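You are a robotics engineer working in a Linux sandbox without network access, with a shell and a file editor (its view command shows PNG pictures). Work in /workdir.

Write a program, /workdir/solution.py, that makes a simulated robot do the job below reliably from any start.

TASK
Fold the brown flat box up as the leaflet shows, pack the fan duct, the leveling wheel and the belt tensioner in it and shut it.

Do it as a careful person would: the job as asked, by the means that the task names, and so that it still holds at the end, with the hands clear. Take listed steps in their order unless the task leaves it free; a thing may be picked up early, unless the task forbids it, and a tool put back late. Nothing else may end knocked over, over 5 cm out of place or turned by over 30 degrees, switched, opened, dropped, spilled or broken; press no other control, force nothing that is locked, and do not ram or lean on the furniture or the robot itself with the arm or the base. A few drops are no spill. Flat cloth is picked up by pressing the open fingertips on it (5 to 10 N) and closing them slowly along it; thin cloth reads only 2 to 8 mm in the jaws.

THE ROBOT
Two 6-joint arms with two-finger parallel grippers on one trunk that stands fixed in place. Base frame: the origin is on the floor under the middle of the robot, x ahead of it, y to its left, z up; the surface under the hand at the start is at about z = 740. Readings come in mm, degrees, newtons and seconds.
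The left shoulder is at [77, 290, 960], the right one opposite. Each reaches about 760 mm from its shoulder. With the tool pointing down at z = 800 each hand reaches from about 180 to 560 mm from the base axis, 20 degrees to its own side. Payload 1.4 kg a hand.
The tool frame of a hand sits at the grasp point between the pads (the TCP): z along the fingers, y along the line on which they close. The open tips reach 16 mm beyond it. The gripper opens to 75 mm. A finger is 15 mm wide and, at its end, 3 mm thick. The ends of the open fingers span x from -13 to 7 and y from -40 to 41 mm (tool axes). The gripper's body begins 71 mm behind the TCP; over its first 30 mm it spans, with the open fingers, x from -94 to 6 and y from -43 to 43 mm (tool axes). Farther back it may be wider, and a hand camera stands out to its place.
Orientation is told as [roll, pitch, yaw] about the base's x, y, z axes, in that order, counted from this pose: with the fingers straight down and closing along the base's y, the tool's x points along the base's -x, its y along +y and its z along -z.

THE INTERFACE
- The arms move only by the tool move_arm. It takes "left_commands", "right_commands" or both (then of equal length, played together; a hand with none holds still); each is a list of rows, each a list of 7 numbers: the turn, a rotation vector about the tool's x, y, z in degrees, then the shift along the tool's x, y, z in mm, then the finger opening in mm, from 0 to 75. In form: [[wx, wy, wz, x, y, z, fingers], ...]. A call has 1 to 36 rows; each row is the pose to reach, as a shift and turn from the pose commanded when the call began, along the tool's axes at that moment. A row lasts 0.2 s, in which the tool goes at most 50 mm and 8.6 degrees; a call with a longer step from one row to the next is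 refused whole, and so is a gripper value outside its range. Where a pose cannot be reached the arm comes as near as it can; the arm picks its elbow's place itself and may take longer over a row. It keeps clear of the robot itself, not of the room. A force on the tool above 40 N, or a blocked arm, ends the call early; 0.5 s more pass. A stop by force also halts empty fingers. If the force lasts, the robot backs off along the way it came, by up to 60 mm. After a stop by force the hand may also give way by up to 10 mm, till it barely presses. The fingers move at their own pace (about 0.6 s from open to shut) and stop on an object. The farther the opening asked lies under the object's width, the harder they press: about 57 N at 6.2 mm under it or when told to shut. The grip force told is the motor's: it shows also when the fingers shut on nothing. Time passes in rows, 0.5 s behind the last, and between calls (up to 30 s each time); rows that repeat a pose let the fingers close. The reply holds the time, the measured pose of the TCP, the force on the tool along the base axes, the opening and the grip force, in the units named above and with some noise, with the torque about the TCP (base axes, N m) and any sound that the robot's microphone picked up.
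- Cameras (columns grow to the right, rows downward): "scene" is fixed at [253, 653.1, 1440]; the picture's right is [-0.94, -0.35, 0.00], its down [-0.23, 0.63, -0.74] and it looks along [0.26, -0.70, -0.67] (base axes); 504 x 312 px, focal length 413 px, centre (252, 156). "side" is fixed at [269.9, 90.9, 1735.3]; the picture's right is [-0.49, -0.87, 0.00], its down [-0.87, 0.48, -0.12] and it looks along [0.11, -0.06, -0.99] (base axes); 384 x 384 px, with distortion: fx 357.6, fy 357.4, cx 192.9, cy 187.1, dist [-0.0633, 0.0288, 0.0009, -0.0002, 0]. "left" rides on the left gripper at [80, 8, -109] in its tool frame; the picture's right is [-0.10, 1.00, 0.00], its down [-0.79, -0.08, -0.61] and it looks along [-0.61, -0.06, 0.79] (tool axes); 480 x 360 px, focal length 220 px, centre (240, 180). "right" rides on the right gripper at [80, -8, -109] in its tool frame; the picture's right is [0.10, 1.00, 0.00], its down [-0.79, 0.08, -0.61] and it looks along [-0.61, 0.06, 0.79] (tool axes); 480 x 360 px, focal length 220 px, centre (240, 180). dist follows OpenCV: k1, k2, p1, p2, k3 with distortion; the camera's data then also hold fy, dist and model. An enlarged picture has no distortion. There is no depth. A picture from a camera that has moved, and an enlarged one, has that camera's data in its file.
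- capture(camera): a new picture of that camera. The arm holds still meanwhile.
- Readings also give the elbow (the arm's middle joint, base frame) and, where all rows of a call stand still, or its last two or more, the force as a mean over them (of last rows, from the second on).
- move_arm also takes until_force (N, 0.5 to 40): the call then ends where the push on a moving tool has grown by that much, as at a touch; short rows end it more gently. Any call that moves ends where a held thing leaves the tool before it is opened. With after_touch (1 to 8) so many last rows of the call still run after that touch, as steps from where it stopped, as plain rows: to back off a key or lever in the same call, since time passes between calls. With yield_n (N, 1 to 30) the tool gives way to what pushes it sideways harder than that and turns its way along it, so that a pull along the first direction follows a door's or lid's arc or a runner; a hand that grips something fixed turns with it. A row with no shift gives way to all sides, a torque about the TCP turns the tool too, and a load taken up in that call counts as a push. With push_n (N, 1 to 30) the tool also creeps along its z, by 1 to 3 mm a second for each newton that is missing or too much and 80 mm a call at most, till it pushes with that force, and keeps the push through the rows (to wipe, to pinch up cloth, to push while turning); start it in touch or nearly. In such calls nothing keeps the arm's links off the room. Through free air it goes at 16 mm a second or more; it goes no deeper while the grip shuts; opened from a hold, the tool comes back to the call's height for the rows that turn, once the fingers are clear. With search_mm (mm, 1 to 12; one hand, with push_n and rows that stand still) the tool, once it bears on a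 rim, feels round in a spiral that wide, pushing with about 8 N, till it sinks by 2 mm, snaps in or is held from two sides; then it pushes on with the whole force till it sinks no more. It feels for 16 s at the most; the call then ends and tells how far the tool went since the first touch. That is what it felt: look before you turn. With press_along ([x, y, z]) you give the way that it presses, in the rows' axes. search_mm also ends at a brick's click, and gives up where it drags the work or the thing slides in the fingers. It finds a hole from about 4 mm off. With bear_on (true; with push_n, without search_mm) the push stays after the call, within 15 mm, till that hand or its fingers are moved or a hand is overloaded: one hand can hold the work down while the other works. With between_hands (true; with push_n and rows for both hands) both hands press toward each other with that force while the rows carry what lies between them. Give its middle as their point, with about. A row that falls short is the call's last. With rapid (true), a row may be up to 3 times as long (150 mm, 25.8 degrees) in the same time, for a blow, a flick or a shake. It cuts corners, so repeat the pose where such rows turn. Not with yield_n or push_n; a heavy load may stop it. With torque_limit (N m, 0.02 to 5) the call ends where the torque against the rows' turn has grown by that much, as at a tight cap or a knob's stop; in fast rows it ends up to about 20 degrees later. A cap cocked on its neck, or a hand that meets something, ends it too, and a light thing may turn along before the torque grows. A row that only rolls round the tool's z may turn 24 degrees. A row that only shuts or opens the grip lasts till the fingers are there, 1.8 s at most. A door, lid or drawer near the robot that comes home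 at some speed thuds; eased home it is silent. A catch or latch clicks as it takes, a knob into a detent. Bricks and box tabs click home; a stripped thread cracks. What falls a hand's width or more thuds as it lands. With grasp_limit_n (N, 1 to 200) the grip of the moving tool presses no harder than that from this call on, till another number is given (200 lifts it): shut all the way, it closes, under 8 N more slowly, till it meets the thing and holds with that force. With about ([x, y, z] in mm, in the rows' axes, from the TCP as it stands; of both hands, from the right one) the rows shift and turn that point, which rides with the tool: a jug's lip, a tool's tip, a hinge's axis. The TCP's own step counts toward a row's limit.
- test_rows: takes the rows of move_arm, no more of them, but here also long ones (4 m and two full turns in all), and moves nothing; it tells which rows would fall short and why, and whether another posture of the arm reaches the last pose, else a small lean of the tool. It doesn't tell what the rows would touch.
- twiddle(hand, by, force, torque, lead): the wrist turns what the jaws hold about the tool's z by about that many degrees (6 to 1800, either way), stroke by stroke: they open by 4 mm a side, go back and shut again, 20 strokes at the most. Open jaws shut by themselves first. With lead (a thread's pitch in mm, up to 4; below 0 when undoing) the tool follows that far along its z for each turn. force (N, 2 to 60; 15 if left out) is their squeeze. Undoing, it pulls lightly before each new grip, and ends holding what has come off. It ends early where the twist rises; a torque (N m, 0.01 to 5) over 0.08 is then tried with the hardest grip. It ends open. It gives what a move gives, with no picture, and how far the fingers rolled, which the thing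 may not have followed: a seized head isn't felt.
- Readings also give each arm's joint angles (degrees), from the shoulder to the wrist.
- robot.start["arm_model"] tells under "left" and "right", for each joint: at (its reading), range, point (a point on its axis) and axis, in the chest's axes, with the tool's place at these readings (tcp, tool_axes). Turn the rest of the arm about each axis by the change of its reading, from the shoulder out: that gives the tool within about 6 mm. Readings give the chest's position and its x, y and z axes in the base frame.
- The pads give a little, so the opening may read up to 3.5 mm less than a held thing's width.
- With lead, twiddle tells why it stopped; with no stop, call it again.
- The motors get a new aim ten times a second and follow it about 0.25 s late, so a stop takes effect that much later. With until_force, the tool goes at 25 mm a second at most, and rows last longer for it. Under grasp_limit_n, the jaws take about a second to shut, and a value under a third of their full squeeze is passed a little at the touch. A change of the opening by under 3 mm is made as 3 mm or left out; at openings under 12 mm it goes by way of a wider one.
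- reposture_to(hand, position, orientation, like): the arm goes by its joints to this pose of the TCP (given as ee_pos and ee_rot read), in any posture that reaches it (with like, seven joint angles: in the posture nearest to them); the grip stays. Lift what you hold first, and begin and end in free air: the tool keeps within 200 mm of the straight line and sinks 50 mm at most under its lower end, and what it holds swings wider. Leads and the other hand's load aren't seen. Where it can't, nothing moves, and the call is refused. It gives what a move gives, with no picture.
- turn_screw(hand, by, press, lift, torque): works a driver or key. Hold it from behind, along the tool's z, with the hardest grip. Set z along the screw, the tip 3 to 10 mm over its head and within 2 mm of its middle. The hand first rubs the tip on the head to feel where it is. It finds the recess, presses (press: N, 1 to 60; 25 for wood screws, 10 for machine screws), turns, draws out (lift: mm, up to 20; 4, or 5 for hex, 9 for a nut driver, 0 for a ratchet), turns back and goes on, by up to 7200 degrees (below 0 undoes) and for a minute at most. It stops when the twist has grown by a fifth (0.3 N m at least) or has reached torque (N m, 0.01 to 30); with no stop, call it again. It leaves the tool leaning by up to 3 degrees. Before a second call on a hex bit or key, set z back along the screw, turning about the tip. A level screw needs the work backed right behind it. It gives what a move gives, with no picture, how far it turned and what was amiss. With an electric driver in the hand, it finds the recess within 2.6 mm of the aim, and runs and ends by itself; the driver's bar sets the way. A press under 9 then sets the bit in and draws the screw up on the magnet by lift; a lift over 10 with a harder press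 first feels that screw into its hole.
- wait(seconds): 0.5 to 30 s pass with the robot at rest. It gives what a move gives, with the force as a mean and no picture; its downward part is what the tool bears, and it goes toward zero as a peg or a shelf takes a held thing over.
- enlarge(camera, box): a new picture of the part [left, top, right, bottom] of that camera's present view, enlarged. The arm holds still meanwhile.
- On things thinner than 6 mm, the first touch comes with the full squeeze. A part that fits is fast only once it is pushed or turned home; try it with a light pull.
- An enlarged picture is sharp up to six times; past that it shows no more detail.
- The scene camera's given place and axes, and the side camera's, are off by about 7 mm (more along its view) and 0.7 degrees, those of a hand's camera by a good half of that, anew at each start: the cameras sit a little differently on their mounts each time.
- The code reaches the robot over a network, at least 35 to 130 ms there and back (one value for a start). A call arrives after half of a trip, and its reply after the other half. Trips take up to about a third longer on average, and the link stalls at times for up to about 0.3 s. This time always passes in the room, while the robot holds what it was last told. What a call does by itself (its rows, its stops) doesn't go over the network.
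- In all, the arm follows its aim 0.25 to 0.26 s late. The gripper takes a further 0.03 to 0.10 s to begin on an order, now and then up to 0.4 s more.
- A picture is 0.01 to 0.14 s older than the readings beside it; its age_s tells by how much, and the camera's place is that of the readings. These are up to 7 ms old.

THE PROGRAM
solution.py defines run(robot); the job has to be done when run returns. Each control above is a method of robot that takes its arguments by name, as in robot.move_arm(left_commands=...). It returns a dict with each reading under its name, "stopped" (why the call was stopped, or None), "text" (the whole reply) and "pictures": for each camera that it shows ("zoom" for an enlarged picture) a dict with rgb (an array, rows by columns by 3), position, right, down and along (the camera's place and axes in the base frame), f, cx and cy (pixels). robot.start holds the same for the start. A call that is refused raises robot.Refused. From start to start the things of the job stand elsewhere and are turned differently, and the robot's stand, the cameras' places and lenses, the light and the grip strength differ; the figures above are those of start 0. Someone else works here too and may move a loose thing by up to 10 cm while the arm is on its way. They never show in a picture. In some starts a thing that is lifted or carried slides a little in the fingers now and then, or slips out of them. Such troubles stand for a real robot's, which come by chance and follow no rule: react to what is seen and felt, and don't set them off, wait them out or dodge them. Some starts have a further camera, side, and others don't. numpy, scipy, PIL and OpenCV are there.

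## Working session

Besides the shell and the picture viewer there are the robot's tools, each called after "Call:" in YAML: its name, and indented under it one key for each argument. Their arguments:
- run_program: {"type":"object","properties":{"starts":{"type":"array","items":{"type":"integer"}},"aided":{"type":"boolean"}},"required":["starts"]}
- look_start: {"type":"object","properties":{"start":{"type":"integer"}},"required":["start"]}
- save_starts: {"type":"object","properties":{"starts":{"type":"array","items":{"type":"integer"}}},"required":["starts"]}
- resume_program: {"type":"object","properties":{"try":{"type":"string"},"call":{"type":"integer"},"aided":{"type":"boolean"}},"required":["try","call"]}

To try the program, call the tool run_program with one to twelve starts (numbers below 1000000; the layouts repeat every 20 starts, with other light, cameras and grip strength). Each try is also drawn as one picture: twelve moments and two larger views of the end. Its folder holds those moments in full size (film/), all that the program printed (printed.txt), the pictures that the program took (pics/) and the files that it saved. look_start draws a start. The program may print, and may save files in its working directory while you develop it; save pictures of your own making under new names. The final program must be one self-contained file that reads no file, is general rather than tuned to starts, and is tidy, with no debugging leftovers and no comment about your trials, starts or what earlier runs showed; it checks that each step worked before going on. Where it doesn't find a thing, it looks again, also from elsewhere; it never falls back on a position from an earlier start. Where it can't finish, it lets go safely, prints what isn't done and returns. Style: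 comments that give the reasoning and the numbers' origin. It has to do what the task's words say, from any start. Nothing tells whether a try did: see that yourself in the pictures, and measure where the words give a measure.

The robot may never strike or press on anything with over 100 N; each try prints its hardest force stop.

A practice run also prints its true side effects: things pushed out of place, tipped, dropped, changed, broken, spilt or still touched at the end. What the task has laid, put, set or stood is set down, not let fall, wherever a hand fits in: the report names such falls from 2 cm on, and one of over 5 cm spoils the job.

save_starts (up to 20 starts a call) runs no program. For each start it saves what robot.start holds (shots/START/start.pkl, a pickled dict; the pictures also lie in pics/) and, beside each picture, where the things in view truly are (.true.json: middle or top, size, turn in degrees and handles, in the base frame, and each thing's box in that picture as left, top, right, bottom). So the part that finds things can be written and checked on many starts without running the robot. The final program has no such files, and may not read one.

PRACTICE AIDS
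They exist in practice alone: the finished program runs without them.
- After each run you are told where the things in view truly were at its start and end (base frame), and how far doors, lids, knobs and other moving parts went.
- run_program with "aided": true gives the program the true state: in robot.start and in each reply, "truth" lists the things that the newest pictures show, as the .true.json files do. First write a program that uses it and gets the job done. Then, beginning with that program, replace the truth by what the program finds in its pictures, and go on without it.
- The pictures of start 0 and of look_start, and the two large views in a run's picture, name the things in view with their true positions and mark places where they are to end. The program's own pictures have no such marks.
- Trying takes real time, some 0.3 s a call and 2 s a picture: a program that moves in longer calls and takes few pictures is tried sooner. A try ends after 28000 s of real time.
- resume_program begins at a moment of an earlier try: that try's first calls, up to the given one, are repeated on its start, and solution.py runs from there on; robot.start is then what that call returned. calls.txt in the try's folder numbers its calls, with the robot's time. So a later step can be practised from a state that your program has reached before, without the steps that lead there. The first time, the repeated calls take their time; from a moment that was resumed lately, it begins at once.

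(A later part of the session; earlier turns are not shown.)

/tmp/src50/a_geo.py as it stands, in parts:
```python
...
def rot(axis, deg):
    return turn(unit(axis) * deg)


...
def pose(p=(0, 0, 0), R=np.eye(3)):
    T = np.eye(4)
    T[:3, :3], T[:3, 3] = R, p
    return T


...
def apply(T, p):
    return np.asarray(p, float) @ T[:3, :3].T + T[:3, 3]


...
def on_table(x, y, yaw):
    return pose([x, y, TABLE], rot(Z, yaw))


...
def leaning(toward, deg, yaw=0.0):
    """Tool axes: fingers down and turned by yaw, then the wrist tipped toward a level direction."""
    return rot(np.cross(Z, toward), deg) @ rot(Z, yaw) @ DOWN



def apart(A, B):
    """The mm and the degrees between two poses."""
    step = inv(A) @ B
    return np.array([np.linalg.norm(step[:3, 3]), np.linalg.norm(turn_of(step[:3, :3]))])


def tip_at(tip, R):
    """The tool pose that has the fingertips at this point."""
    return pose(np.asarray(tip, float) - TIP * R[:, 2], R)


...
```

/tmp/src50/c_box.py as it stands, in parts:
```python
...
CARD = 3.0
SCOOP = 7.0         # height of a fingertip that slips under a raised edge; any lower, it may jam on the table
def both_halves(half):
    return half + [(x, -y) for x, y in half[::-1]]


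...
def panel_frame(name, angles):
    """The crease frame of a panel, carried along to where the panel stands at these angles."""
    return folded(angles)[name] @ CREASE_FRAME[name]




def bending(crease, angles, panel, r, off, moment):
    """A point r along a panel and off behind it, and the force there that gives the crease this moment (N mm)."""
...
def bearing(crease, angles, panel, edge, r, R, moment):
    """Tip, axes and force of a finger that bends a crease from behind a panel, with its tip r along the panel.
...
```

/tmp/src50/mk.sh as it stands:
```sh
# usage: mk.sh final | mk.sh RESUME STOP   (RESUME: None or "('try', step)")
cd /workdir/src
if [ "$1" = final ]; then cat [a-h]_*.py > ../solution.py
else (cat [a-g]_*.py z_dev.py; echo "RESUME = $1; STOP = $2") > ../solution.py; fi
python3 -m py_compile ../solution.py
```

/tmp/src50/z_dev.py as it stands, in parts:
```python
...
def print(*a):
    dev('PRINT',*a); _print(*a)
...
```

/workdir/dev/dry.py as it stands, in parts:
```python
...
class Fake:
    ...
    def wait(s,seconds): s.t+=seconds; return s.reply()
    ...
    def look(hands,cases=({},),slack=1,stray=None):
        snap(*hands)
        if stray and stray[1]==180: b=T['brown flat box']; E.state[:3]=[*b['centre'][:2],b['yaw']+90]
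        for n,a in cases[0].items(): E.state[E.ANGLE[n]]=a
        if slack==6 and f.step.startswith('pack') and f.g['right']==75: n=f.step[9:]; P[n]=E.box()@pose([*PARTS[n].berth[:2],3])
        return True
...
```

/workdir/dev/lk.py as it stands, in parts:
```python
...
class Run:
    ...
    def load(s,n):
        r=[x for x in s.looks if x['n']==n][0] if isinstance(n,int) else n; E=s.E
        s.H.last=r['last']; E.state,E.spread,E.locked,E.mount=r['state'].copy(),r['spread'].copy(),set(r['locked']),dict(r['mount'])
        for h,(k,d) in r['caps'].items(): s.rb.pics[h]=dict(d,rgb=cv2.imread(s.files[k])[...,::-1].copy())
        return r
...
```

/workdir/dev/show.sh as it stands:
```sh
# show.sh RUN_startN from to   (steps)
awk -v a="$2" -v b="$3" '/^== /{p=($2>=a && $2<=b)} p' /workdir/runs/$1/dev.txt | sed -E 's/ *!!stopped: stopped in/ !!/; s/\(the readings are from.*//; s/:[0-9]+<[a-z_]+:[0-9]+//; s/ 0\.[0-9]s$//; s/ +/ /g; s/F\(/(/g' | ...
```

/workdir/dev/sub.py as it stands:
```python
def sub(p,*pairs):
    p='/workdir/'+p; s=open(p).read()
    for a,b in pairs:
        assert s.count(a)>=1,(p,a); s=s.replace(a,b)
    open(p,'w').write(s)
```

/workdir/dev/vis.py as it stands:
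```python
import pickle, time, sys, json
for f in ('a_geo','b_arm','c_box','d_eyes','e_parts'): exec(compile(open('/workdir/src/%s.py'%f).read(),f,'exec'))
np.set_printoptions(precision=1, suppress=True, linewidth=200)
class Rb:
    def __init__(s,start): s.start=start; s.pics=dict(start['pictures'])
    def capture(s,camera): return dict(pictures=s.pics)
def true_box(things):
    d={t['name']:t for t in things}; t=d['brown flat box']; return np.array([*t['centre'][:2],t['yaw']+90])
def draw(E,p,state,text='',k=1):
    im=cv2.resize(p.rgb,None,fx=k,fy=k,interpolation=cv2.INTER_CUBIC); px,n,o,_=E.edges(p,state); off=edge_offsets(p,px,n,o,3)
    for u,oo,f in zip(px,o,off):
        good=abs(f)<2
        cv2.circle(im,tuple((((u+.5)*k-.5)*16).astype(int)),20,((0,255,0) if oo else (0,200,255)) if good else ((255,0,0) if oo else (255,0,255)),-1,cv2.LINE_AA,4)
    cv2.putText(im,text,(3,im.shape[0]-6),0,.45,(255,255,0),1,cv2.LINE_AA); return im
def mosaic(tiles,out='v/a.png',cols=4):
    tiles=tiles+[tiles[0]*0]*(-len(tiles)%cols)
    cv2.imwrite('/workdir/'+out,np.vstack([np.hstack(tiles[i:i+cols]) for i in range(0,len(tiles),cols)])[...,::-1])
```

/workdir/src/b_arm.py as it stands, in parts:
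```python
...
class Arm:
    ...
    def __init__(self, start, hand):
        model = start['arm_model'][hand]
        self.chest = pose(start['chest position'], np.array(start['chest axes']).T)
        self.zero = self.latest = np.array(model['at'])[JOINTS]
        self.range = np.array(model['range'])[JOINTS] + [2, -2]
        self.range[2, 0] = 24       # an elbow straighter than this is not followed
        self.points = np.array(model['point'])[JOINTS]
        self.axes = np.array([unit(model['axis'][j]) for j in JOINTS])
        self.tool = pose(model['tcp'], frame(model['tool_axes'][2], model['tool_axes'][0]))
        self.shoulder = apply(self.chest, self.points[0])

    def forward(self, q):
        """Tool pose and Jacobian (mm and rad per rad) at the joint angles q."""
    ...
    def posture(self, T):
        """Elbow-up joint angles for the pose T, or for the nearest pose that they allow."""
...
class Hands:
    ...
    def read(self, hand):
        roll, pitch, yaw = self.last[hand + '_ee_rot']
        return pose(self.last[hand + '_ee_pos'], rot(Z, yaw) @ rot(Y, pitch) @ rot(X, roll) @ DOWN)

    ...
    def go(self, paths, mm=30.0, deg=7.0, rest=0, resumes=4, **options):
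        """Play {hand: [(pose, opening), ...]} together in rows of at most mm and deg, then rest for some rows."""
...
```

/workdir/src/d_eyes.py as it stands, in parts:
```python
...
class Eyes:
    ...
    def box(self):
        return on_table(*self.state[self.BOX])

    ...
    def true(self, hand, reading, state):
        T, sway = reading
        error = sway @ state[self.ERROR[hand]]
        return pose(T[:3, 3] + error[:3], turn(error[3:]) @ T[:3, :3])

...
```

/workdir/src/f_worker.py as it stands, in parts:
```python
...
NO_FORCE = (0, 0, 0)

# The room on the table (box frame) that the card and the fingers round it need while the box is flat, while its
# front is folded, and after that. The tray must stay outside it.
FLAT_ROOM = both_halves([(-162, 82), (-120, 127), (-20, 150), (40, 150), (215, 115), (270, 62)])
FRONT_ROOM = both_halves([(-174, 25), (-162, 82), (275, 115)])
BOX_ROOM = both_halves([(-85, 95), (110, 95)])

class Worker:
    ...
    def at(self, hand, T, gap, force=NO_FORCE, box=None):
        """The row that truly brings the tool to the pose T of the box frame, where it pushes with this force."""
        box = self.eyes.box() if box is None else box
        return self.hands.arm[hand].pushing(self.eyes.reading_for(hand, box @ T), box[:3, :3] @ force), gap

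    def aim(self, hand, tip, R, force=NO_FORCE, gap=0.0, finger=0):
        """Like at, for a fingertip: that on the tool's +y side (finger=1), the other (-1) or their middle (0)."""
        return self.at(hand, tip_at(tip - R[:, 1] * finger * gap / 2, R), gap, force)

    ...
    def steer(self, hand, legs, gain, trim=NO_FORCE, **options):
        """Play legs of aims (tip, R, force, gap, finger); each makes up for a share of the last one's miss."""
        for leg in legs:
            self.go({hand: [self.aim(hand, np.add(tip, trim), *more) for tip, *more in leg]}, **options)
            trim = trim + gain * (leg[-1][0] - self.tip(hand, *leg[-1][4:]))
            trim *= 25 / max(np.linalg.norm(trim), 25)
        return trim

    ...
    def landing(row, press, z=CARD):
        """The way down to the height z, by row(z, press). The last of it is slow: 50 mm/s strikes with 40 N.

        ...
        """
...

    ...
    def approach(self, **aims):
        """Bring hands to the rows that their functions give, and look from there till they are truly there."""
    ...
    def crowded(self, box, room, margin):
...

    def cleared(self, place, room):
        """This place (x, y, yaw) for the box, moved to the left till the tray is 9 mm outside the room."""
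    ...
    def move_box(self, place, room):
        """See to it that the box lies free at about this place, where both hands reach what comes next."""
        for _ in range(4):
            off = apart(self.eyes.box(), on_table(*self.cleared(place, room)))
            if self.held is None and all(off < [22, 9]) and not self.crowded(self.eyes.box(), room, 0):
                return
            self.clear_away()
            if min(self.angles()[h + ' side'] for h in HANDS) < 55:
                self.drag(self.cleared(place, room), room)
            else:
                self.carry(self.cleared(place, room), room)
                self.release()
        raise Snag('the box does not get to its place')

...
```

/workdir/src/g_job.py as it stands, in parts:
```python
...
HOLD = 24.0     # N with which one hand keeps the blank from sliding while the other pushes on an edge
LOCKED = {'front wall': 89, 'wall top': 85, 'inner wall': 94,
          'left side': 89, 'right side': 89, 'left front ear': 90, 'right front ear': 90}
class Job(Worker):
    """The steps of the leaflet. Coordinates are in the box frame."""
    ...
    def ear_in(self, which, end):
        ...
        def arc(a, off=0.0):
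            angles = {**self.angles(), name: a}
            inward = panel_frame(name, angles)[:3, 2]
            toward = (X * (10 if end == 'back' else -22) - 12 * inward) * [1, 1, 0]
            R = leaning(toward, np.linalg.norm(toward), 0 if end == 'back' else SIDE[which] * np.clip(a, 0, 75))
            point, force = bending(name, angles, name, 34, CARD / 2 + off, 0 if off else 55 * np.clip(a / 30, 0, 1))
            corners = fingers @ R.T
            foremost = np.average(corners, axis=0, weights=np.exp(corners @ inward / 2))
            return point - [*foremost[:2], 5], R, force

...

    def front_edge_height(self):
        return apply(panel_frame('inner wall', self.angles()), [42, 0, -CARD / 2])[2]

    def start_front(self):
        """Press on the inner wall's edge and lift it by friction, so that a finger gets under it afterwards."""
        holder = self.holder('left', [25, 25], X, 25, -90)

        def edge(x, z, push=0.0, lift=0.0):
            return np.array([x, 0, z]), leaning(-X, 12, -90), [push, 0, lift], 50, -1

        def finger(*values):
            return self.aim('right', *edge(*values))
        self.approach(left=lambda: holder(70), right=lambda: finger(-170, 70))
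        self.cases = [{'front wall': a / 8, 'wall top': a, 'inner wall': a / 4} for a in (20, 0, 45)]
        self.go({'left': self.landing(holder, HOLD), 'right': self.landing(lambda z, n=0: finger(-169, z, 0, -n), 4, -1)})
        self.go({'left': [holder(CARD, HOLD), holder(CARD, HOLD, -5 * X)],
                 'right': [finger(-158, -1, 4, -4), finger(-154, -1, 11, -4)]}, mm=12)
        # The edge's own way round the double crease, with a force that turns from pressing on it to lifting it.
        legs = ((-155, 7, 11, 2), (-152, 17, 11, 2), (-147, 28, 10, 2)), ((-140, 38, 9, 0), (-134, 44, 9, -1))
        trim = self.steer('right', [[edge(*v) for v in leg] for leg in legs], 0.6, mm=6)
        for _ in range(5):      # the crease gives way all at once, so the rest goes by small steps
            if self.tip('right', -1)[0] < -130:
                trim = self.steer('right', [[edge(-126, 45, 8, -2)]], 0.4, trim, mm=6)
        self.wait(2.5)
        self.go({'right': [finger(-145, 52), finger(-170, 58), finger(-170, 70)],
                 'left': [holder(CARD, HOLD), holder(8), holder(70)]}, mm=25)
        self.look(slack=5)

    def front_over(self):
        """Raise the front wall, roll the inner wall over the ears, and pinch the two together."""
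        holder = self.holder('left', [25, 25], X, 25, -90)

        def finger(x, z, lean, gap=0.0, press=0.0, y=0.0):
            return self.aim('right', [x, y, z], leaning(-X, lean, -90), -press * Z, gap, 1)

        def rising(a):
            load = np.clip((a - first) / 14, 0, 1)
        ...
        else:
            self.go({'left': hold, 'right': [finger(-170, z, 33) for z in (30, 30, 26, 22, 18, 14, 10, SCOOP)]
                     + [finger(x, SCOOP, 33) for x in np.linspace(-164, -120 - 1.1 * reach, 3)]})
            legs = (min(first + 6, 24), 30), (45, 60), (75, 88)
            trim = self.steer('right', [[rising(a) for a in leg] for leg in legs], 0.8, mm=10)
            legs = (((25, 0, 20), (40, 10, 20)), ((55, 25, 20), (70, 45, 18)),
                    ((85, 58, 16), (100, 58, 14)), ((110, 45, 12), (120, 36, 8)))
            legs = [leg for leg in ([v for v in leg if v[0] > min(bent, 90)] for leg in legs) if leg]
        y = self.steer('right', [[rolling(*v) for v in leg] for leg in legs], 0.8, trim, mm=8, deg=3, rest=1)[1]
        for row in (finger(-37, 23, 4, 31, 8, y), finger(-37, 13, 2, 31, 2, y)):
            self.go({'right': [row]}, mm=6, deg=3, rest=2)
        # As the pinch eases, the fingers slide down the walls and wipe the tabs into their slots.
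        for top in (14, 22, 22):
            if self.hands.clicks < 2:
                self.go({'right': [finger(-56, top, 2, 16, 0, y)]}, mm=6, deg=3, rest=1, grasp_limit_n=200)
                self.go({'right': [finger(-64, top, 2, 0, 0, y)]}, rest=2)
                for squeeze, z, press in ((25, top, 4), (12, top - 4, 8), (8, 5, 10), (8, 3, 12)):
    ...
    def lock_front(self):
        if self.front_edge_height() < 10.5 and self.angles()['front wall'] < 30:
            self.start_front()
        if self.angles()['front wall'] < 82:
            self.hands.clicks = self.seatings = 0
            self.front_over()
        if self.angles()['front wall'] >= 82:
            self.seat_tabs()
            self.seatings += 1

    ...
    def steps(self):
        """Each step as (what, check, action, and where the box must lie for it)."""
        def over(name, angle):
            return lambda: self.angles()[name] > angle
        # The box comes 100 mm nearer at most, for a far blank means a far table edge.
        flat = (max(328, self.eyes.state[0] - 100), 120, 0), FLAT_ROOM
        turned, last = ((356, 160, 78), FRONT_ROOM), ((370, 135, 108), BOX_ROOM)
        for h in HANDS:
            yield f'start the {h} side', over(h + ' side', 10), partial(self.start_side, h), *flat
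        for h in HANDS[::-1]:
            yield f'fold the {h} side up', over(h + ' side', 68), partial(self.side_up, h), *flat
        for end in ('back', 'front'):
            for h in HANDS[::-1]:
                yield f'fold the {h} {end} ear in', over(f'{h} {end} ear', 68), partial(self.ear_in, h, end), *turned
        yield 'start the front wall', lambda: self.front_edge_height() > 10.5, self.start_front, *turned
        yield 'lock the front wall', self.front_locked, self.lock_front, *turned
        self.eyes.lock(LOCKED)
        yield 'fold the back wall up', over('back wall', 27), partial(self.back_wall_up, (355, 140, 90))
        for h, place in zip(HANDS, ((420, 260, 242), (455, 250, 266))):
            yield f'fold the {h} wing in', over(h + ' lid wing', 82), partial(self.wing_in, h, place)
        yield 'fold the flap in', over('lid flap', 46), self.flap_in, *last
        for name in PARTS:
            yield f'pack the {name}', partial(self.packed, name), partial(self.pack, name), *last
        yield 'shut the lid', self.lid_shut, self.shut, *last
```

```bash
cd /workdir && cat dev/dry.py | head -70; python3 - <<'E'
import pickle,numpy as np
for n in ('053_start0','053_start12','053_start13'):
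    L=pickle.load(open('/workdir/runs/%s/log.pkl'%n,'rb'))['log']
    print(n,[(x['n'],x['who'].split('<')[-1].split(':')[0],h[0],x['last'][h+'_joint angles'][3]) for x in L for h in ('left','right') if h+'_commands' in x['kw'] and x['last'][h+'_joint angles'][3]<42])
E
```

```text
import pickle, sys, json, time, traceback, glob
for f in sorted(glob.glob('/workdir/src/[a-h]_*.py')): exec(compile(open(f).read(),f.split('/')[-1],'exec'))
src=open('/workdir/dev/plan.py').read(); src=src[src.index('np.set_print'):].replace('def apart(','def gap_between(')
exec(src)
class Fake:
    Refused=RuntimeError
    def __init__(s,start):
        s.start=start; s.state=dict(start); s.job=None; s.n=0; s.t=0; s.notes={}; s.pics=0; s.step='survey'
        s.q={h:np.array(s.state[h+'_joint angles'])[JOINTS] for h in HANDS}
        s.T={h:pose(s.state[h+'_ee_pos'],(lambda r:rot(Z,r[2])@rot(Y,r[1])@rot(X,r[0])@DOWN)(s.state[h+'_ee_rot'])) for h in HANDS}
        s.g={h:s.state[h+'_finger_gap'] for h in HANDS}; s.arm={h:Arm(start,h) for h in HANDS}
    def note(s,k,v,f=max):
        fr=[x for x in traceback.extract_stack() if x.filename.startswith(('g_','f_')) and x.name not in('achieve','steer','travel','approach','at','aim','<lambda>')]
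        w=(s.step,'%s:%d'%(fr[-1].name,fr[-1].lineno) if fr else '',k); s.notes[w]=f(s.notes.get(w,v),v)
    def move_arm(s,left_commands=None,right_commands=None,**k):
        s.n+=1; cmd={h:c for h,c in zip(HANDS,(left_commands,right_commands)) if c}; T0=dict(s.T); n=len(next(iter(cmd.values()))); s.t+=.2*n+.6
        free=any(x.name=='travel' for x in traceback.extract_stack())
        for i in range(n):
            for h,c in cmd.items():
                T=T0[h]@pose(c[i][3:6],turn(c[i][:3])); d=apart(s.T[h],T)
                if d[0]>50.01 or d[1]>8.6: s.note('STEP',1)
                s.T[h],s.g[h]=T,c[i][6]; q,e=s.arm[h].solve(T,s.q[h])
                if np.abs(q-s.q[h]).max()>30: s.note(h[0]+' jump',np.abs(q-s.q[h]).max())
                s.q[h]=q
                if e>2: s.note(h[0]+' IK',e)
            if i%2 and i<n-1: continue
            for h in cmd:
                for x in hits(s.T[h],s.g[h],s.job.eyes.box(),s.job.angles(),m=0):
                    if (free and s.step!='survey' and x!='slab') or x in('mast','base'): s.note(h[0]+' hits '+x,1)
                d=slab(apply(s.T[h],HULL[min(HULL,key=lambda g:abs(g-s.g[h]))]))
                if d<25: s.note(h[0]+' slab',d+.01,min)
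            d=gap_between(*[cloud(h,s.T[h],s.q[h],s.g[h]) for h in HANDS])
            if d<33: s.note('apart',d,min)
        return s.reply()
    def reply(s):
        r=dict(s.state); r['stopped']=None
        for h in HANDS:
            e=Rotation.from_matrix(s.T[h][:3,:3]@DOWN.T).as_euler('xyz',degrees=True)
            r.update({h+'_ee_pos':s.T[h][:3,3],h+'_ee_rot':e,h+'_finger_gap':46 if h=='right' and s.g[h]==0 and 'pack' in s.step else s.g[h],h+'_joint angles':np.insert(s.q[h],2,0),h+'_force':np.zeros(3)})
        r['time_s']=s.t; r['heard']='click click'; return r
    def wait(s,seconds): s.t+=seconds; return s.reply()
def dry(k):
    global part_in,tray_in
    S=pickle.load(open(f'/workdir/shots/{k}/start.pkl','rb')); T={t['name']:t for t in json.load(open(f'/workdir/shots/{k}/pics/000_left.true.json'))['things']}
    f=Fake(S); j=Job(f); f.job=j; E=j.eyes; P={n:pose([*T[n]['centre'][:2],744],rot(Z,T[n]['yaw']+90)) for n in PARTS}
    tray=apply(P['leveling wheel'],[(x,y,0) for x in range(-130,131,10) for y in range(-65,66,10)])[:,:2]
    def snap(*h): f.pics+=len(h); E.pictures=list(h); return E.pictures
    def look(hands,cases=({},),slack=1,stray=None):
        snap(*hands)
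        if stray and stray[1]==180: b=T['brown flat box']; E.state[:3]=[*b['centre'][:2],b['yaw']+90]
        for n,a in cases[0].items(): E.state[E.ANGLE[n]]=a
        if slack==6 and f.step.startswith('pack') and f.g['right']==75: n=f.step[9:]; P[n]=E.box()@pose([*PARTS[n].berth[:2],3])
        return True
    E.snap=snap; E.look=look; E.calibrate=lambda h:True
    part_in=lambda e,p,n:(P[n],True); tray_in=lambda *a:tray
    def pushing(s,T,force):
        G=s.forward(s.posture(T))[0]; d=apart(G,T)
        if d[0]>3 or d[1]>4: f.note('lr'[int(s.shoulder[1]<0)]+' clamp',complex(round(d[0]),round(d[1])),lambda a,b:complex(max(a.real,b.real),max(a.imag,b.imag)))
        return G
    Arm.pushing=pushing
    j.survey(); poses=[]; g=j.grasp; leans={}
    def grasp(n):
        r=g(n); leans[n]=r[2]; return r
    j.grasp=grasp
    for step in j.steps():
        f.step=step[0]; j.achieve(*step); p=tuple(E.state[:3].round().astype(int).tolist())
        if not poses or np.abs(np.subtract(p,poses[-1])).max()>3: poses.append(p)
    print('##',k,'t %.0f calls %d pics %d'%(f.t,f.n,f.pics),poses[-1],list(leans.values())); last=None; o=''
    for (st,w,key),v in f.notes.items():
        if st!=last: o+='\n  '+st+':'; last=st; lw=None
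053_start0 [(217, 'pack', 'r', 38.8), (225, 'pack', 'r', 36.7), (229, 'pack', 'r', 29.1), (237, 'pack', 'r', 37.9), (241, 'pack', 'r', 29.4)]
053_start12 []
053_start13 [(24, 'start_side', 'r', 39.4), (302, 'let_go', 'r', 34.4)]
```

```bash
cd /workdir && sh dev/show.sh 053_start13 8 9 170 | head -75
```

```text
== 8 start the front wall (call 118)
119 209 travel L(24 27 71) g0 (-0 -1 -0) R(-144 1 76) g50 (-2 2 0) 
121 LOOK lr [sc 233 n 253 sh 0.87 su 1] at(366 156 78) err(1 1 0)
122 213 start_front:1216 L(26 23 2) g0 (1 -1 23) R(-144 -0 6) g50 (0 -0 6) 
123 216 start_front:1217 L(25 23 2) g0 (3 -1 23) R(-129 -1 7) g51 (-13 1 4) 
124 218 steer R(-119 -2 44) g51 (-9 -1 1) | IW 14 WT 15 FW 11
125 219 steer R(-113 -2 50) g51 (-8 -1 4) | box(366 155 78 0) WT 24
126 221 steer R(-77 -2 59) g50 (2 -3 2) | FW 2 WT 85
127 224 start_front:1225 L(25 23 2) g0 (3 -0 22) R(-72 -2 59) g50 (-3 1 2) | IW 10 WT 93
128 226 start_front:1226 L(25 27 69) g0 (0 -1 -4) R(-147 1 71) g50 (1 -1 -1) | IW 1 WT 50 FW 0
130 LOOK lr [sc 245 n 260 sh 0.86 su 1] at(365 156 78) err(1 1 0) FW 2/0 WT 41/50 IW 9/1
== 9 lock the front wall (call 130)
131 229 travel L(25 25 70) g0 (-0 -2 -1) R(-171 -0 68) g0 (2 -1 0) 
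133 LOOK lr [sc 335 n 351 sh 0.85 su 1] at(365 156 78) err(1 1 0)
134 233 front_over L(25 25 2) g0 (2 0 22) R(-129 1 8) g0 (-1 1 1) | WT 52
135 235 steer R(-107 -1 41) g0 (-4 0 -1) | IW 4 WT 80 FW 12
136 237 steer R(-67 -4 73) g0 (-1 1 0) | IW 0 FW -0 WT 50
137 238 steer R(-58 -0 54) g0 (-3 2 -0) 
138 241 steer R(-88 8 20) g44 (0 1 1) 
139 242 steer R(-85 4 21) g58 (-3 2 1) | WT 46
140 244 steer R(-59 0 25) g36 (-4 3 1) | box(366 154 78 0)
141 246 front_over R(-67 1 4) g33 (-2 1 4) 
142 248 front_over R(-58 -2 5) g33 (-1 1 0) 
143 250 front_over R(-65 -1 12) g16 (9 -5 -2) 
144 251 front_over R(-66 -2 13) g0 (3 -1 0) | RFE 86
145 253 front_over R(-67 -1 12) g0 (1 -1 4) 
146 255 front_over R(-66 -1 9) g0 (1 1 9) 
147 257 front_over R(-67 4 3) g0 (-2 4 10) | box(366 154 79 0) RS 82
148 258 front_over R(-67 5 2) g0 (-2 4 14) 
149 262 front_over R(-67 -2 16) g16 (1 -1 -1) | RFE 82
150 264 front_over R(-67 -2 16) g0 (3 -1 1) | RFE 86
151 266 front_over R(-67 -2 15) g0 (2 0 3) 
152 268 front_over R(-68 -3 13) g0 (2 0 7) 
153 270 front_over R(-69 3 4) g0 (3 1 10) | RS 92
154 272 front_over R(-68 3 3) g0 (3 0 14) 
155 275 front_over R(-66 -1 17) g15 (3 -1 -1) | RFE 82 RS 83
156 276 front_over R(-66 -1 18) g0 (-0 -0 -1) 
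157 278 front_over R(-72 1 11) g0 (-1 2 2) | RFE 78 RS 88
158 280 front_over R(-74 3 7) g0 (1 -1 6) | RS 92
159 282 front_over R(-74 3 6) g0 (2 -0 11) 
160 284 front_over R(-75 3 5) g0 (0 1 14) 
161 285 front_over R(-61 -1 14) g20 (-1 2 2) | RFE 75 RS 84
162 288 front_over L(24 27 69) g0 (-1 -1 -2) R(-65 1 80) g30 (-0 -0 -0) | RFE 73
164 LOOK lr [sc 182 n 212 sh 0.83 su 4] at(365 156 79) err(2 1 -0) FW 4/-0 WT 26/46 IW 16/-0 LS 73/73 LFE 80/79 RS 80/83 RFE 73/73
PRINT lock the front wall: not yet
165 292 travel L(24 26 69) g0 (-0 -1 -1) R(-173 -0 69) g0 (3 -4 -2) 
167 LOOK lr [sc 319 n 326 sh 0.88 su 2] at(365 156 79) err(1 1 -0) WT 27/46 IW 16/-0
168 297 front_over L(25 25 3) g0 (2 -2 23) R(-132 -0 7) g0 (-1 1 0) | WT 50
169 299 steer R(-109 -1 42) g0 (-3 -1 -3) | IW 4 WT 77 FW 12
170 300 steer R(-69 -3 72) g0 (-4 3 0) | IW 0 FW -0 WT 50
171 302 steer R(-61 1 57) g0 (-6 4 1) 
172 304 steer R(-87 7 20) g45 (-5 5 2) 
173 306 steer R(-84 4 20) g58 (-1 1 1) | WT 47
174 307 steer R(-59 -1 26) g36 (-6 4 0) | box(366 153 79 0)
175 310 front_over R(-69 1 5) g30 (0 -0 5) 
176 312 front_over R(-59 -1 6) g30 (-2 1 0) | RFE 79 RS 82
177 313 front_over R(-65 -1 10) g16 (3 -1 0) | RFE 82
178 314 front_over R(-65 -1 10) g0 (3 -1 -0) | RFE 88
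179 316 front_over R(-66 -1 9) g0 (-1 1 2) 
180 318 front_over R(-66 -0 7) g0 (-2 3 6) 
181 320 front_over R(-66 1 3) g0 (-2 3 9) | RS 86
182 322 front_over R(-67 2 3) g0 (1 2 13) 
183 325 front_over R(-66 -1 19) g15 (-7 4 0) | RFE 82 RS 83
184 326 front_over R(-65 -1 19) g0 (0 0 -0) 
185 328 front_over R(-72 1 12) g0 (-2 2 0) | RFE 77 RS 87
186 330 front_over R(-75 2 6) g0 (-2 1 6) | RFE 74 RS 92
187 332 front_over R(-75 2 5) g0 (-3 3 12) 
188 334 front_over R(-75 2 5) g0 (2 -0 14) 
189 337 front_over R(-64 -2 19) g16 (-2 1 -0) | RFE 70 RS 83
190 339 front_over R(-63 -2 21) g0 (1 -0 -0) 
191 341 front_over R(-71 0 8) g0 (1 -1 1) 
192 343 front_over R(-73 0 4) g0 (1 -1 5) | RFE 65
193 345 front_over R(-73 0 3) g0 (-2 1 11) 
194 347 front_over R(-73 1 3) g0 (-3 1 13) 
195 348 front_over R(-59 -4 9) g20 (7 -4 -2) 
```

```bash
cd /workdir && sh dev/show.sh 053_start0 8 9 150; sh dev/show.sh 053_start0 14 17 190
```

```text
== 8 start the front wall (call 105)
106 170 travel L(24 26 69) g0 (-1 -0 -0) R(-144 -0 77) g50 (-0 -0 1) 
108 LOOK lr [sc 258 n 262 sh 0.90 su 1] at(358 159 78) err(-1 2 0)
109 174 start_front:1216 L(26 26 0) g0 (1 -1 22) R(-144 -0 6) g50 (0 -2 5) 
110 177 start_front:1217 L(24 26 1) g0 (5 0 22) R(-129 -0 7) g51 (-11 2 4) 
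111 180 steer R(-120 -1 42) g51 (-14 4 2) | IW 12 WT 13 FW 10
112 181 steer R(-113 -1 51) g51 (-10 1 2) | IW 14 WT 24
113 182 steer R(-65 -3 59) g50 (-3 1 1) | FW 1 IW -1
114 185 start_front:1225 L(24 26 1) g0 (4 -1 22) R(-63 -4 60) g50 (-1 1 1) 
115 187 start_front:1226 L(23 26 68) g0 (1 -2 -1) R(-146 0 71) g50 (-0 1 -2) | box(359 159 78 0)
117 LOOK lr [sc 271 n 267 sh 0.91 su 1] at(358 159 78) err(-1 1 0) FW 2/1 WT 17/22 IW 3/-1
== 9 lock the front wall (call 117)
118 190 travel L(24 25 70) g0 (1 -1 -1) R(-171 -0 68) g0 (3 -3 -1) 
120 LOOK lr [sc 323 n 326 sh 0.87 su 0] at(358 159 78) err(-0 1 0) WT 16/22
121 194 front_over L(24 26 1) g0 (2 -0 21) R(-152 -0 7) g0 (-3 0 0) 
122 196 steer R(-132 -1 40) g0 (-1 -0 -3) | IW 6 WT 40 FW 13
123 198 steer R(-96 -0 75) g0 (-7 6 1) | FW 47
124 199 steer R(-61 -1 80) g0 (-4 1 0) | WT 43 FW 72 LFE 83
125 202 steer R(-40 -1 70) g10 (-2 1 3) | IW 8 FW 91 RFE 103 LFE 102
126 204 steer R(-56 -3 53) g46 (1 1 6) | IW 12 WT 56 LS 79 RS 77
127 206 steer R(-69 -1 33) g59 (-1 1 7) | box(359 158 78 0) WT 93 IW 15 FW 77 RFE 95 LFE 89 LS 90 RS 90
128 207 steer R(-59 0 36) g38 (-1 1 10) | WT 87 IW 26
129 209 front_over R(-54 3 9) g31 (2 -1 4) | IW 51 FW 88 WT 97 RFE 90
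130 211 front_over R(-53 4 7) g31 (-3 2 1) 
131 213 front_over R(-63 2 7) g16 (-0 -0 -0) !! row 3 (right hand): the held thing left the tool; the commanded pose is now the measured one | IW 108 
132 215 front_over L(24 26 0) g0 (3 -2 24) R(-66 4 11) g16 (7 -4 -1) 
133 216 front_over R(-66 4 11) g9 (-0 -0 1) | box(359 157 78 0) IW 110
134 218 front_over R(-66 4 10) g9 (2 -0 4) 
135 220 front_over R(-66 4 9) g9 (3 -0 8) 
136 222 front_over R(-66 4 6) g9 (-1 2 11) | IW 101 WT 79
137 223 front_over R(-67 4 3) g9 (-0 -0 12) 
138 227 front_over R(-66 5 18) g16 (3 -1 -1) !!heard: click, click | IW 99
139 228 front_over R(-66 6 18) g9 (2 -1 -0) 
140 230 front_over R(-67 4 17) g9 (-9 5 2) 
141 232 front_over R(-67 5 16) g9 (-1 -1 7) 
142 234 front_over R(-67 5 11) g10 (-0 1 11) 
143 236 front_over R(-67 5 2) g9 (0 1 12) | WT 81
144 237 front_over R(-64 5 9) g20 (0 0 -0) 
145 240 front_over L(26 26 63) g0 (-0 -2 -2) R(-64 2 80) g30 (1 1 -0) | box(358 157 78 0)
147 LOOK lr [sc 304 n 302 sh 0.94 su 1] at(357 156 78) err(-1 1 0) FW 89/89 WT 83/81 IW 92/98 LS 89/89 LFE 90/90 RS 92/89 RFE 90/90
148 244 travel R(-326 -38 192) g75 (2 -3 1) 
149 247 travel L(-62 1 93) g75 (3 6 0) 
150 LOOK l [sc 85 n 92 sh 0.93 su 0] at(357 156 78) err(-2 1 0) IW 92/98
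151 250 seat_tabs L(-62 1 47) g74 (-1 -1 13) | FW 90
152 252 seat_tabs L(-61 2 45) g74 (-1 -1 19) | WT 85 IW 94 LFE 91
153 253 seat_tabs L(-61 5 42) g74 (-2 -3 30) | WT 88 IW 91
154 255 seat_tabs L(-60 1 102) g75 (2 -1 -3) | box(359 157 78 0)
155 LOOK l [sc 96 n 97 sh 0.99 su 0] at(357 156 78) err(-1 2 0) FW 86/89 WT 82/88 IW 94/91 LS 88/89 LFE 90/90 RS 90/89 RFE 90/90
== 14 pack the fan duct (call 206)
207 387 travel L(283 -9 219) g75 (-2 -2 -0) 
208 390 travel R(-273 158 77) g75 (-0 -3 0) 
209 PART r fan duct (333 -166 744 16) true(334 -163 753 16) inbox(-283 132 4) whole 1
210 393 pack:1430 R(-283 140 11) g75 (-0 1 1) 
211 395 pack:1431 R(-282 140 10) g47 (1 -1 2) 
212 396 pack:1432 R(-283 142 36) g47 (1 4 0) | duct(331 -165 779 17 1)
213 402 pack:1435 R(16 35 66) g47 (-3 4 0) | duct(332 155 807 108 1)
215 LOOK lr [sc 209 n 201 sh 0.95 su 2] at(371 143 108) err(1 1 -1)
216 405 pack:1439 R(16 35 12) g47 (-0 -0 2) | duct(331 154 753 108 1)
217 407 pack:1446 R(17 34 95) g75 (8 -10 2) 
219 LOOK lr [sc 271 n 270 sh 0.95 su 1] at(371 144 108) err(2 0 -1)
219 PART r fan duct (329 157 744 107) true(331 154 752 108) inbox(26 36 4) whole 1
== 15 pack the leveling wheel (call 219)
220 413 travel R(-290 84 71) g75 (-0 3 -0) 
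221 PART r leveling wheel (411 -152 744 -167) true(412 -148 753 10) inbox(-294 55 4) whole 1
222 416 pack:1430 R(-293 56 10) g75 (-0 1 1) 
223 419 pack:1431 R(-294 56 10) g44 (-1 1 0) | wheel(413 -150 753 9 0)
224 420 pack:1432 R(-295 56 35) g44 (1 -3 -2) | wheel(412 -150 778 9 0)
225 424 pack:1435 R(22 -33 65) g44 (-2 3 0) | wheel(396 178 807 65 0)
227 LOOK lr [sc 247 n 253 sh 0.90 su 1] at(371 145 108) err(2 1 -1)
228 427 pack:1439 R(22 -34 11) g44 (0 -0 1) | wheel(396 178 753 65 0)
229 430 pack:1446 R(23 -33 95) g75 (-6 7 0) 
231 LOOK lr [sc 246 n 260 sh 0.88 su 0] at(371 145 108) err(3 1 -1)
231 PART r leveling wheel (396 182 744 -120) true(396 178 752 65) inbox(27 -36 4) whole 1
== 16 pack the belt tensioner (call 231)
232 433 travel R(-294 -9 74) g75 (2 -8 -1) 
233 PART r belt tensioner (491 -135 744 -178) true(491 -134 753 2) inbox(-304 -27 4) whole 1
234 436 pack:1430 R(-303 -25 11) g75 (-0 2 0) 
235 438 pack:1431 R(-303 -27 11) g55 (1 0 0) 
236 439 pack:1432 R(-303 -25 33) g55 (-1 -0 -1) | tensioner(489 -135 775 2 0)
237 445 pack:1435 R(-20 -1 66) g55 (5 -7 -0) | tensioner(379 124 806 108 1)
239 LOOK lr [sc 324 n 298 sh 0.97 su 1] at(371 145 108) err(2 1 -1)
240 448 pack:1439 R(-20 0 11) g55 (1 -1 1) | tensioner(378 124 752 108 0)
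241 450 pack:1446 R(-21 -3 98) g73 (3 -5 1) 
243 LOOK lr [sc 374 n 332 sh 0.97 su 1] at(371 145 108) err(3 0 -1)
243 PART r belt tensioner (375 131 744 111) true(378 124 752 108) inbox(-15 1 4) whole 1
== 17 shut the lid (call 243)
244 456 travel R(-59 1 84) g55 (1 -2 0) 
245 LOOK r [sc 95 n 88 sh 0.93 su 1] at(371 144 108) err(1 0 -1)
246 460 shut:1477 R(-60 2 46) g55 (-1 4 16) 
247 LOOK r [sc 75 n 84 sh 0.94 su 3] at(371 143 108) err(1 1 -1)
248 462 travel L(232 -53 132) g0 (1 1 2) 
249 LOOK l [sc 142 n 127 sh 0.98 su 1] at(371 143 108) err(1 1 -1)
250 469 shut:1493 L(-15 -51 89) g0 (5 0 5) | box(372 143 108 0) LID 63 RBE 90
251 472 shut:1495 R(-58 -1 50) g55 (-2 3 17) | box(372 142 108 0) LF 103 LID 60
252 476 shut:1497 L(-20 -52 69) g0 (6 -0 11) | box(373 141 108 0) WT 93 IW 86 LID 79 duct(331 152 752 108 0) tensioner(378 122 752 108 0)
253 477 shut:1504 L(-21 -51 69) g0 (6 1 10) 
254 481 shut:1508 R(-104 0 85) g55 (1 -3 1) | LID 90 LF 89 BW 87
255 484 shut:1511 L(-27 -52 44) g0 (1 -2 8) | LID 95 LF 84 wheel(397 176 752 64 0)
256 486 shut:1511 L(-27 -52 41) g0 (2 -1 13) | BW 89
257 490 shut:1512 L(-27 -52 41) g0 (2 0 14) R(-104 0 85) g55 (1 -2 -0) 
258 495 shut:1513 L(-20 -49 90) g0 (-2 -6 -2) 
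259 496 shut:1514 L(-20 -48 159) g0 (-0 1 -1) 
260 502 shut:1515 R(-104 0 85) g55 (0 -2 0) 
262 LOOK lr [sc 271 n 273 sh 0.98 su 4] at(371 142 108) err(2 2 0) WT 84/93 IW 94/86 BW 88/87 LID 85/96 LF 70/84
PRINT The box is folded, packed and shut.
263 506 travel L(283 -11 218) g75 (1 -4 1) 
264 509 travel R(-283 134 198) g74 (1 -3 0) | LBE 89
265 511 
END {'LS': 90, 'FW': 89, 'LFE': 90, 'WT': 93, 'IW': 86, 'LBE': 89, 'BW': 87, 'RS': 91, 'RFE': 90, 'RBE': 89, 'LW': 94, 'RW': 93, 'LID': 96, 'LF': 84}
```

```bash
cd /workdir && python3 - <<'E'
exec(open('dev/sub.py').read())
sub('src/b_arm.py',("self.range[2, 0] = 24       # an elbow straighter than this is not followed","self.range[2, 0] = 36       # with a straighter elbow the hand strays by centimetres from its reading"))
sub('src/f_worker.py',("""            off = apart(self.eyes.box(), on_table(*self.cleared(place, room)))
            if self.held is None and all(off < [22, 9]) and not self.crowded(self.eyes.box(), room, 0):
                return
""","""            box = self.eyes.box()
            there = all(apart(box, on_table(*self.cleared(place, room))) < [22, 9]) and box[0, 3] > place[0] - 12
            if there and self.held is None and not self.crowded(box, room, 0):
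                return
"""))
s=open('src/g_job.py').read()
a=s.index("    def front_edge_height(self):"); b=s.index("    def start_front(self):")
s=s[:a]+'''    def front_edge(self):
        return apply(panel_frame('inner wall', self.angles()), [42, 0, -CARD / 2])

'''+s[b:]
a=s.index("    def front_over(self):"); b=s.index("        y = self.steer('right', [[rolling(*v)")
s=s[:a]+'''    def front_up(self):
        """Pinch the inner wall by its faces, and pull the front wall up by it."""
        holder = self.holder('left', [0, 25], X, 25, -90)

        def outer(x, z, push=0.0):
            return self.aim('right', [x, 0, z], leaning(-X, 33, -90), [push, 0, push / 2], 40, -1)

        def pinching(a, slope, moment=0.0, gap=0.0, r=20):
            """The front wall at the angle a, and the fingers along the inner wall, which has this slope."""
            angles = {'front wall': a, 'wall top': slope - a}
            force = bending('front wall', angles, 'wall top', 0, 0, moment)[1]
            tip = apply(panel_frame('inner wall', angles), [r, 0, 0])
            return self.aim('right', tip, leaning(-X, 90 - slope, -90), force, gap)
        if self.front_edge()[2] < 10.5:
            return self.start_front()
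        self.approach(left=lambda: holder(70), right=lambda: outer(self.front_edge()[0] - 15, 70))
        x, _, z = self.front_edge()
        z, first = max(z - 15, SCOOP), self.angles()['front wall']
        self.cases = [{**{name: self.angles()[name] for name in LOCKED}, 'front wall': a, 'wall top': b, 'inner wall': 4}
                      for a, b in ((52, 20), (30, 30), (3, 40), (3, 20))]
        self.go({'left': self.landing(holder, HOLD) + [holder(CARD, HOLD, -3 * X)],
                 'right': [outer(x - 15, z + up) for up in (23, 23, 19, 15, 11, 7, 3, 0)]
                 + [outer(x - 15 + ahead, z) for ahead in (8, 16, 24)] + [outer(x + 14, z + 2, 2)]})
        first = max(first, 8)       # the front wall gives elastically
        self.go({'right': [pinching(first, 57, 60, 14), pinching(first, 57, 60)]}, mm=6, rest=3)
        arc = ((25, 75, 150), (40, 88, 220), (60, 92, 300), (80, 92, 350), (92, 94, 380))
        self.go({'right': [pinching(*v) for v in arc if v[0] > first]}, mm=8, deg=4)
        self.wait(3)
        self.go({'right': [pinching(75, 88), pinching(55, 80), pinching(55, 80, gap=36), pinching(55, 80, gap=36, r=65)],
                 'left': [holder(CARD, HOLD)] * 3 + [holder(8)]}, mm=12)
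        self.go({'left': [holder(70)], 'right': [outer(-150, 100)]})
        self.look(slack=5)

    def front_over(self):
        """Push the front wall upright, roll the inner wall over the ears, and pinch the two together."""
        holder = self.holder('left', [25, 25], X, 25, -90)

        def finger(x, z, lean, gap=0.0, press=0.0, y=0.0):
            return self.aim('right', [x, y, z], leaning(-X, lean, -90), -press * Z, gap, 1)

        def rising(a):
            load = np.clip((a - first) / 14, 0, 1)
            angles = {'front wall': a, 'wall top': max(bent - 18, 0) + 8 * load, 'inner wall': 8 * load}
            R = leaning(-X, np.interp(a, [30, 70], [33, 20]), -90)
            return *bearing('front wall', angles, 'inner wall', 42, reach, R, 230 * load), 0, 1

        def rolling(a, gap, lean):
            """One finger rolls the inner wall while the other, opening, stays outside and backs the front wall."""
            P = panel_frame('inner wall', {'front wall': 90, 'wall top': a / 2, 'inner wall': a / 2})
            force = np.maximum(P[:3, 2] * 8 * min(a / 28, 1), [0, -8, -8])
            return apply(P, [28, 0, -2.5]) - [1.5, 0, 1.5], leaning(-X, lean, -90), force, gap, 1
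        self.approach(left=lambda: holder(70), right=lambda: finger(-150, 80, 33))
        first, bent = self.angles()['front wall'], self.angles()['wall top'] + self.angles()['inner wall']
        # The more the double crease is bent, the nearer to it the push must be for the front wall to rise.
        reach = np.interp(bent, [30, 60], [26, 8])
        self.cases = [LOCKED] + [{**{name: self.angles()[name] for name in LOCKED}, 'front wall': a, 'wall top': b,
                                  'inner wall': b / 2} for a, b in ((60, 60), (52, 30))]
        hold = self.landing(holder, HOLD) + [holder(CARD, HOLD, -3 * X)]
        if bent > 75:       # it has sprung open again: the outer finger sets the front wall up
            self.go({'left': hold, 'right': [finger(-71, 95, 30, 40), finger(-71, 53, 30, 40)]}, mm=20)
            trim, legs = NO_FORCE, (((80, 40, 30),), ((110, 36, 14), (120, 36, 8)))
        else:
            self.go({'left': hold, 'right': [self.aim('right', *rising(first - 15))]})
            legs = np.linspace(first, 88, 5)[1:].reshape(2, 2)
            trim = self.steer('right', [[rising(a) for a in leg] for leg in legs], 0.8, mm=10)
            legs = (((25, 0, 20), (40, 10, 20)), ((55, 25, 20), (70, 45, 18)),
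                    ((85, 58, 16), (100, 58, 14)), ((110, 45, 12), (120, 36, 8)))
            legs = [leg for leg in ([v for v in leg if v[0] > bent] for leg in legs) if leg]
'''+s[b:]
open('src/g_job.py','w').write(s)
sub('src/g_job.py',("""        if self.front_edge_height() < 10.5 and self.angles()['front wall'] < 30:
            self.start_front()
        if self.angles()['front wall'] < 82:
""","""        if self.angles()['front wall'] < 30:
            self.front_up()
        if 30 <= self.angles()['front wall'] < 82:
"""),
("""lambda: self.front_edge_height() > 10.5, self.start_front, *turned
""","""lambda: self.front_edge()[2] > 10.5, self.start_front, *turned
        yield 'raise the front wall', over('front wall', 35), self.front_up, *turned
"""),
("((356, 160, 78), FRONT_ROOM)","((368, 160, 84), FRONT_ROOM)"),
("""            toward = (X * (10 if end == 'back' else -22) - 12 * inward) * [1, 1, 0]
""","""            # The lean off the ear makes up for the fingers' taper. It is less at first, where the stand is near.
            toward = (X * (10 if end == 'back' else -22) - np.interp(a, [0, 40], [6, 12]) * inward) * [1, 1, 0]
"""))
E
python3 dev/dry.py 0 2 11 18 8 2>&1 | cut -c1-260
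```

```text
## 0 t 447 calls 157 pics 91 (370, 135, 108) [15, 24, 15]
  fold the right back ear in: [slide:170] l slab 22;
  fold the left front ear in: [ear_in:111] r slab 17;
  raise the front wall: [pinching:159] r clamp 1/5;
  pack the fan duct: [pack:379] r slab 23; [pack:380] r slab 23;
  shut the lid: [shut:453] apart 33;
## 2 t 449 calls 157 pics 91 (370, 135, 108) [15, 24, 33]
  start the left side: [finger:36] r clamp 1/5;
  fold the right back ear in: [slide:170] l slab 22;
  fold the left front ear in: [ear_in:111] r slab 17;
  raise the front wall: [pinching:159] r clamp 1/7;
  shut the lid: [shut:453] apart 33;
## 11 t 453 calls 157 pics 91 (370, 171, 108) [22, 31, 23]
  start the left side: [finger:36] r clamp 2/14;
  fold the right back ear in: [slide:170] l slab 22;
  fold the right front ear in: [above:105] r clamp 1/10; [ear_in:109] r clamp 1/8; [ear_in:111] r clamp 1/6;
  fold the left front ear in: [ear_in:111] r slab 17;
  raise the front wall: [pinching:159] r clamp 2/20;
  lock the front wall: [front_over:215] r clamp 1/10; [finger:185] r clamp 2/16;
  shut the lid: [shut:446] apart 32; [shut:453] apart 32;
## 18 t 450 calls 157 pics 91 (370, 144, 108) [15, 26, 19]
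  start the left side: [finger:36] r clamp 1/10;
  fold the right back ear in: [slide:170] l slab 22;
  fold the right front ear in: [above:105] r clamp 1/6; [ear_in:109] r clamp 0/4;
  fold the left front ear in: [ear_in:111] r slab 17;
  raise the front wall: [pinching:159] r clamp 2/16;
  lock the front wall: [front_over:215] r clamp 1/5; [finger:185] r clamp 1/11;
  shut the lid: [shut:446] apart 33; [shut:453] apart 32;
## 8 t 450 calls 157 pics 91 (370, 135, 108) [15, 24, 24]
  fold the left front ear in: [ear_in:111] r slab 17;
  raise the front wall: [pinching:159] r clamp 1/5;
  shut the lid: [shut:453] apart 33;
```

```bash
cd /workdir && tail -8 dev/dry.py; cat > dev/reach.py <<'E'
exec(open('/workdir/dev/lk.py').read())
for f in ('f_worker','g_job'): exec(open('/workdir/src/%s.py'%f).read())
def setup(k):
    S=pickle.load(open(f'/workdir/shots/{k}/start.pkl','rb')); T={t['name']:t for t in json.load(open(f'/workdir/shots/{k}/pics/000_left.true.json'))['things']}
    j=Job(Rb(S)); w=T['leveling wheel']; P=pose([*w['centre'][:2],744],rot(Z,w['yaw']+90))
    j.tray=apply(P,[(x,y,0) for x in range(-130,131,10) for y in range(-65,66,10)])[:,:2]
    return j,T
if __name__=='__main__':
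  for k in (0,2,11,16,18,5,6):
    j,T=setup(k); o=''
    for place in ((368,160,84),(356,160,78),(335,140,84),(335,140,75),(335,140,65),(320,130,75)):
        p=j.cleared(place,FRONT_ROOM); j.eyes.state[:3]=p; c=[]
        for x,z,lean in ((-64,14,2),(-50,35,8),(-62,75,0)):
            G=j.eyes.box()@tip_at([x,0,z],leaning(-X,lean,-90)); arm=j.hands.arm['right']; q=arm.posture(G); c.append('%.0f/%.0f'%(q[2],apart(arm.forward(q)[0],G)[1]))
        o+=' | y%.0f '%p[1]+' '.join(c)
    print(k,o)
E
python3 dev/reach.py
```

```text
        if not poses or np.abs(np.subtract(p,poses[-1])).max()>3: poses.append(p)
    print('##',k,'t %.0f calls %d pics %d'%(f.t,f.n,f.pics),poses[-1],list(leans.values())); last=None; o=''
    for (st,w,key),v in f.notes.items():
        if st!=last: o+='\n  '+st+':'; last=st; lw=None
        if w!=lw: o+=' ['+w+']'; lw=w
        o+=' %s %s;'%(key,'%.0f/%.0f'%(v.real,v.imag) if isinstance(v,complex) else '%.0f'%v if v!=1 else '')
    print(o[1:])
for k in sys.argv[1:]: dry(int(k))
0  | y160 45/0 51/0 36/2 | y160 56/0 61/0 42/0 | y140 67/0 71/0 57/0 | y140 73/0 77/0 63/0 | y140 78/0 82/0 68/0 | y130 80/0 84/0 71/0
2  | y172 36/0 44/0 36/4 | y166 53/0 58/0 37/0 | y158 60/0 64/0 48/0 | y140 73/0 77/0 63/0 | y140 78/0 82/0 68/0 | y130 80/0 84/0 71/0
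11  | y244 36/13 36/11 36/17 | y244 36/9 36/7 36/14 | y242 36/8 36/6 36/12 | y245 36/6 36/4 36/11 | y248 36/4 36/2 36/9 | y244 36/4 36/2 36/9
16  | y184 36/2 36/0 36/6 | y181 45/0 51/0 36/2 | y176 52/0 57/0 36/0 | y176 59/0 64/0 45/0 | y170 67/0 72/0 55/0 | y172 65/0 70/0 53/0
18  | y220 36/8 36/6 36/13 | y220 36/5 36/3 36/10 | y218 36/4 36/2 36/8 | y221 36/2 39/0 36/6 | y224 37/0 46/0 36/5 | y220 38/0 47/0 36/4
5  | y160 45/0 51/0 36/2 | y160 56/0 61/0 42/0 | y152 63/0 67/0 51/0 | y152 69/0 73/0 58/0 | y152 74/0 78/0 63/0 | y154 72/0 76/0 62/0
6  | y160 45/0 51/0 36/2 | y160 56/0 61/0 42/0 | y140 67/0 71/0 57/0 | y140 73/0 77/0 63/0 | y140 78/0 82/0 68/0 | y133 79/0 83/0 70/0
```

```bash
cd /workdir && python3 - <<'E'
exec(open('dev/sub.py').read())
sub('src/f_worker.py',("""# The room on the table (box frame) that the card and the fingers round it need while the box is flat, while its
# front is folded, and after that. The tray must stay outside it.""","""# The room on the table (box frame) that the card and the fingers round it need while the box is flat, while its
# front lies flat, while that is folded over, and after that. The tray must stay outside it."""),
("BOX_ROOM = ","WALL_ROOM = both_halves([(-112, 85), (275, 115)])\nBOX_ROOM = "))
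sub('src/g_job.py',("self.front_locked, self.lock_front, *turned","self.front_locked, self.lock_front, (356, 152, 84), WALL_ROOM"))
E
python3 dev/dry.py 11 16 2>&1 | cut -c1-260; sh src/mk.sh None None
```

```text
## 11 t 467 calls 162 pics 94 (370, 171, 108) [22, 31, 23]
  start the left side: [finger:36] r clamp 2/14;
  fold the right back ear in: [slide:171] l slab 22;
  fold the right front ear in: [above:105] r clamp 1/10; [ear_in:109] r clamp 1/8; [ear_in:111] r clamp 1/6;
  fold the left front ear in: [ear_in:111] r slab 17;
  raise the front wall: [pinching:159] r clamp 2/20;
  lock the front wall: [finger:185] r clamp 1/5;
  shut the lid: [shut:446] apart 32; [shut:453] apart 32;
## 16 t 462 calls 162 pics 94 (370, 135, 108) [15, 24, 15]
  start the left side: [finger:36] r clamp 1/4;
  fold the right back ear in: [slide:171] l slab 22;
  fold the left front ear in: [ear_in:111] r slab 17;
  raise the front wall: [pinching:159] r clamp 1/9;
  shut the lid: [shut:453] apart 33;
```

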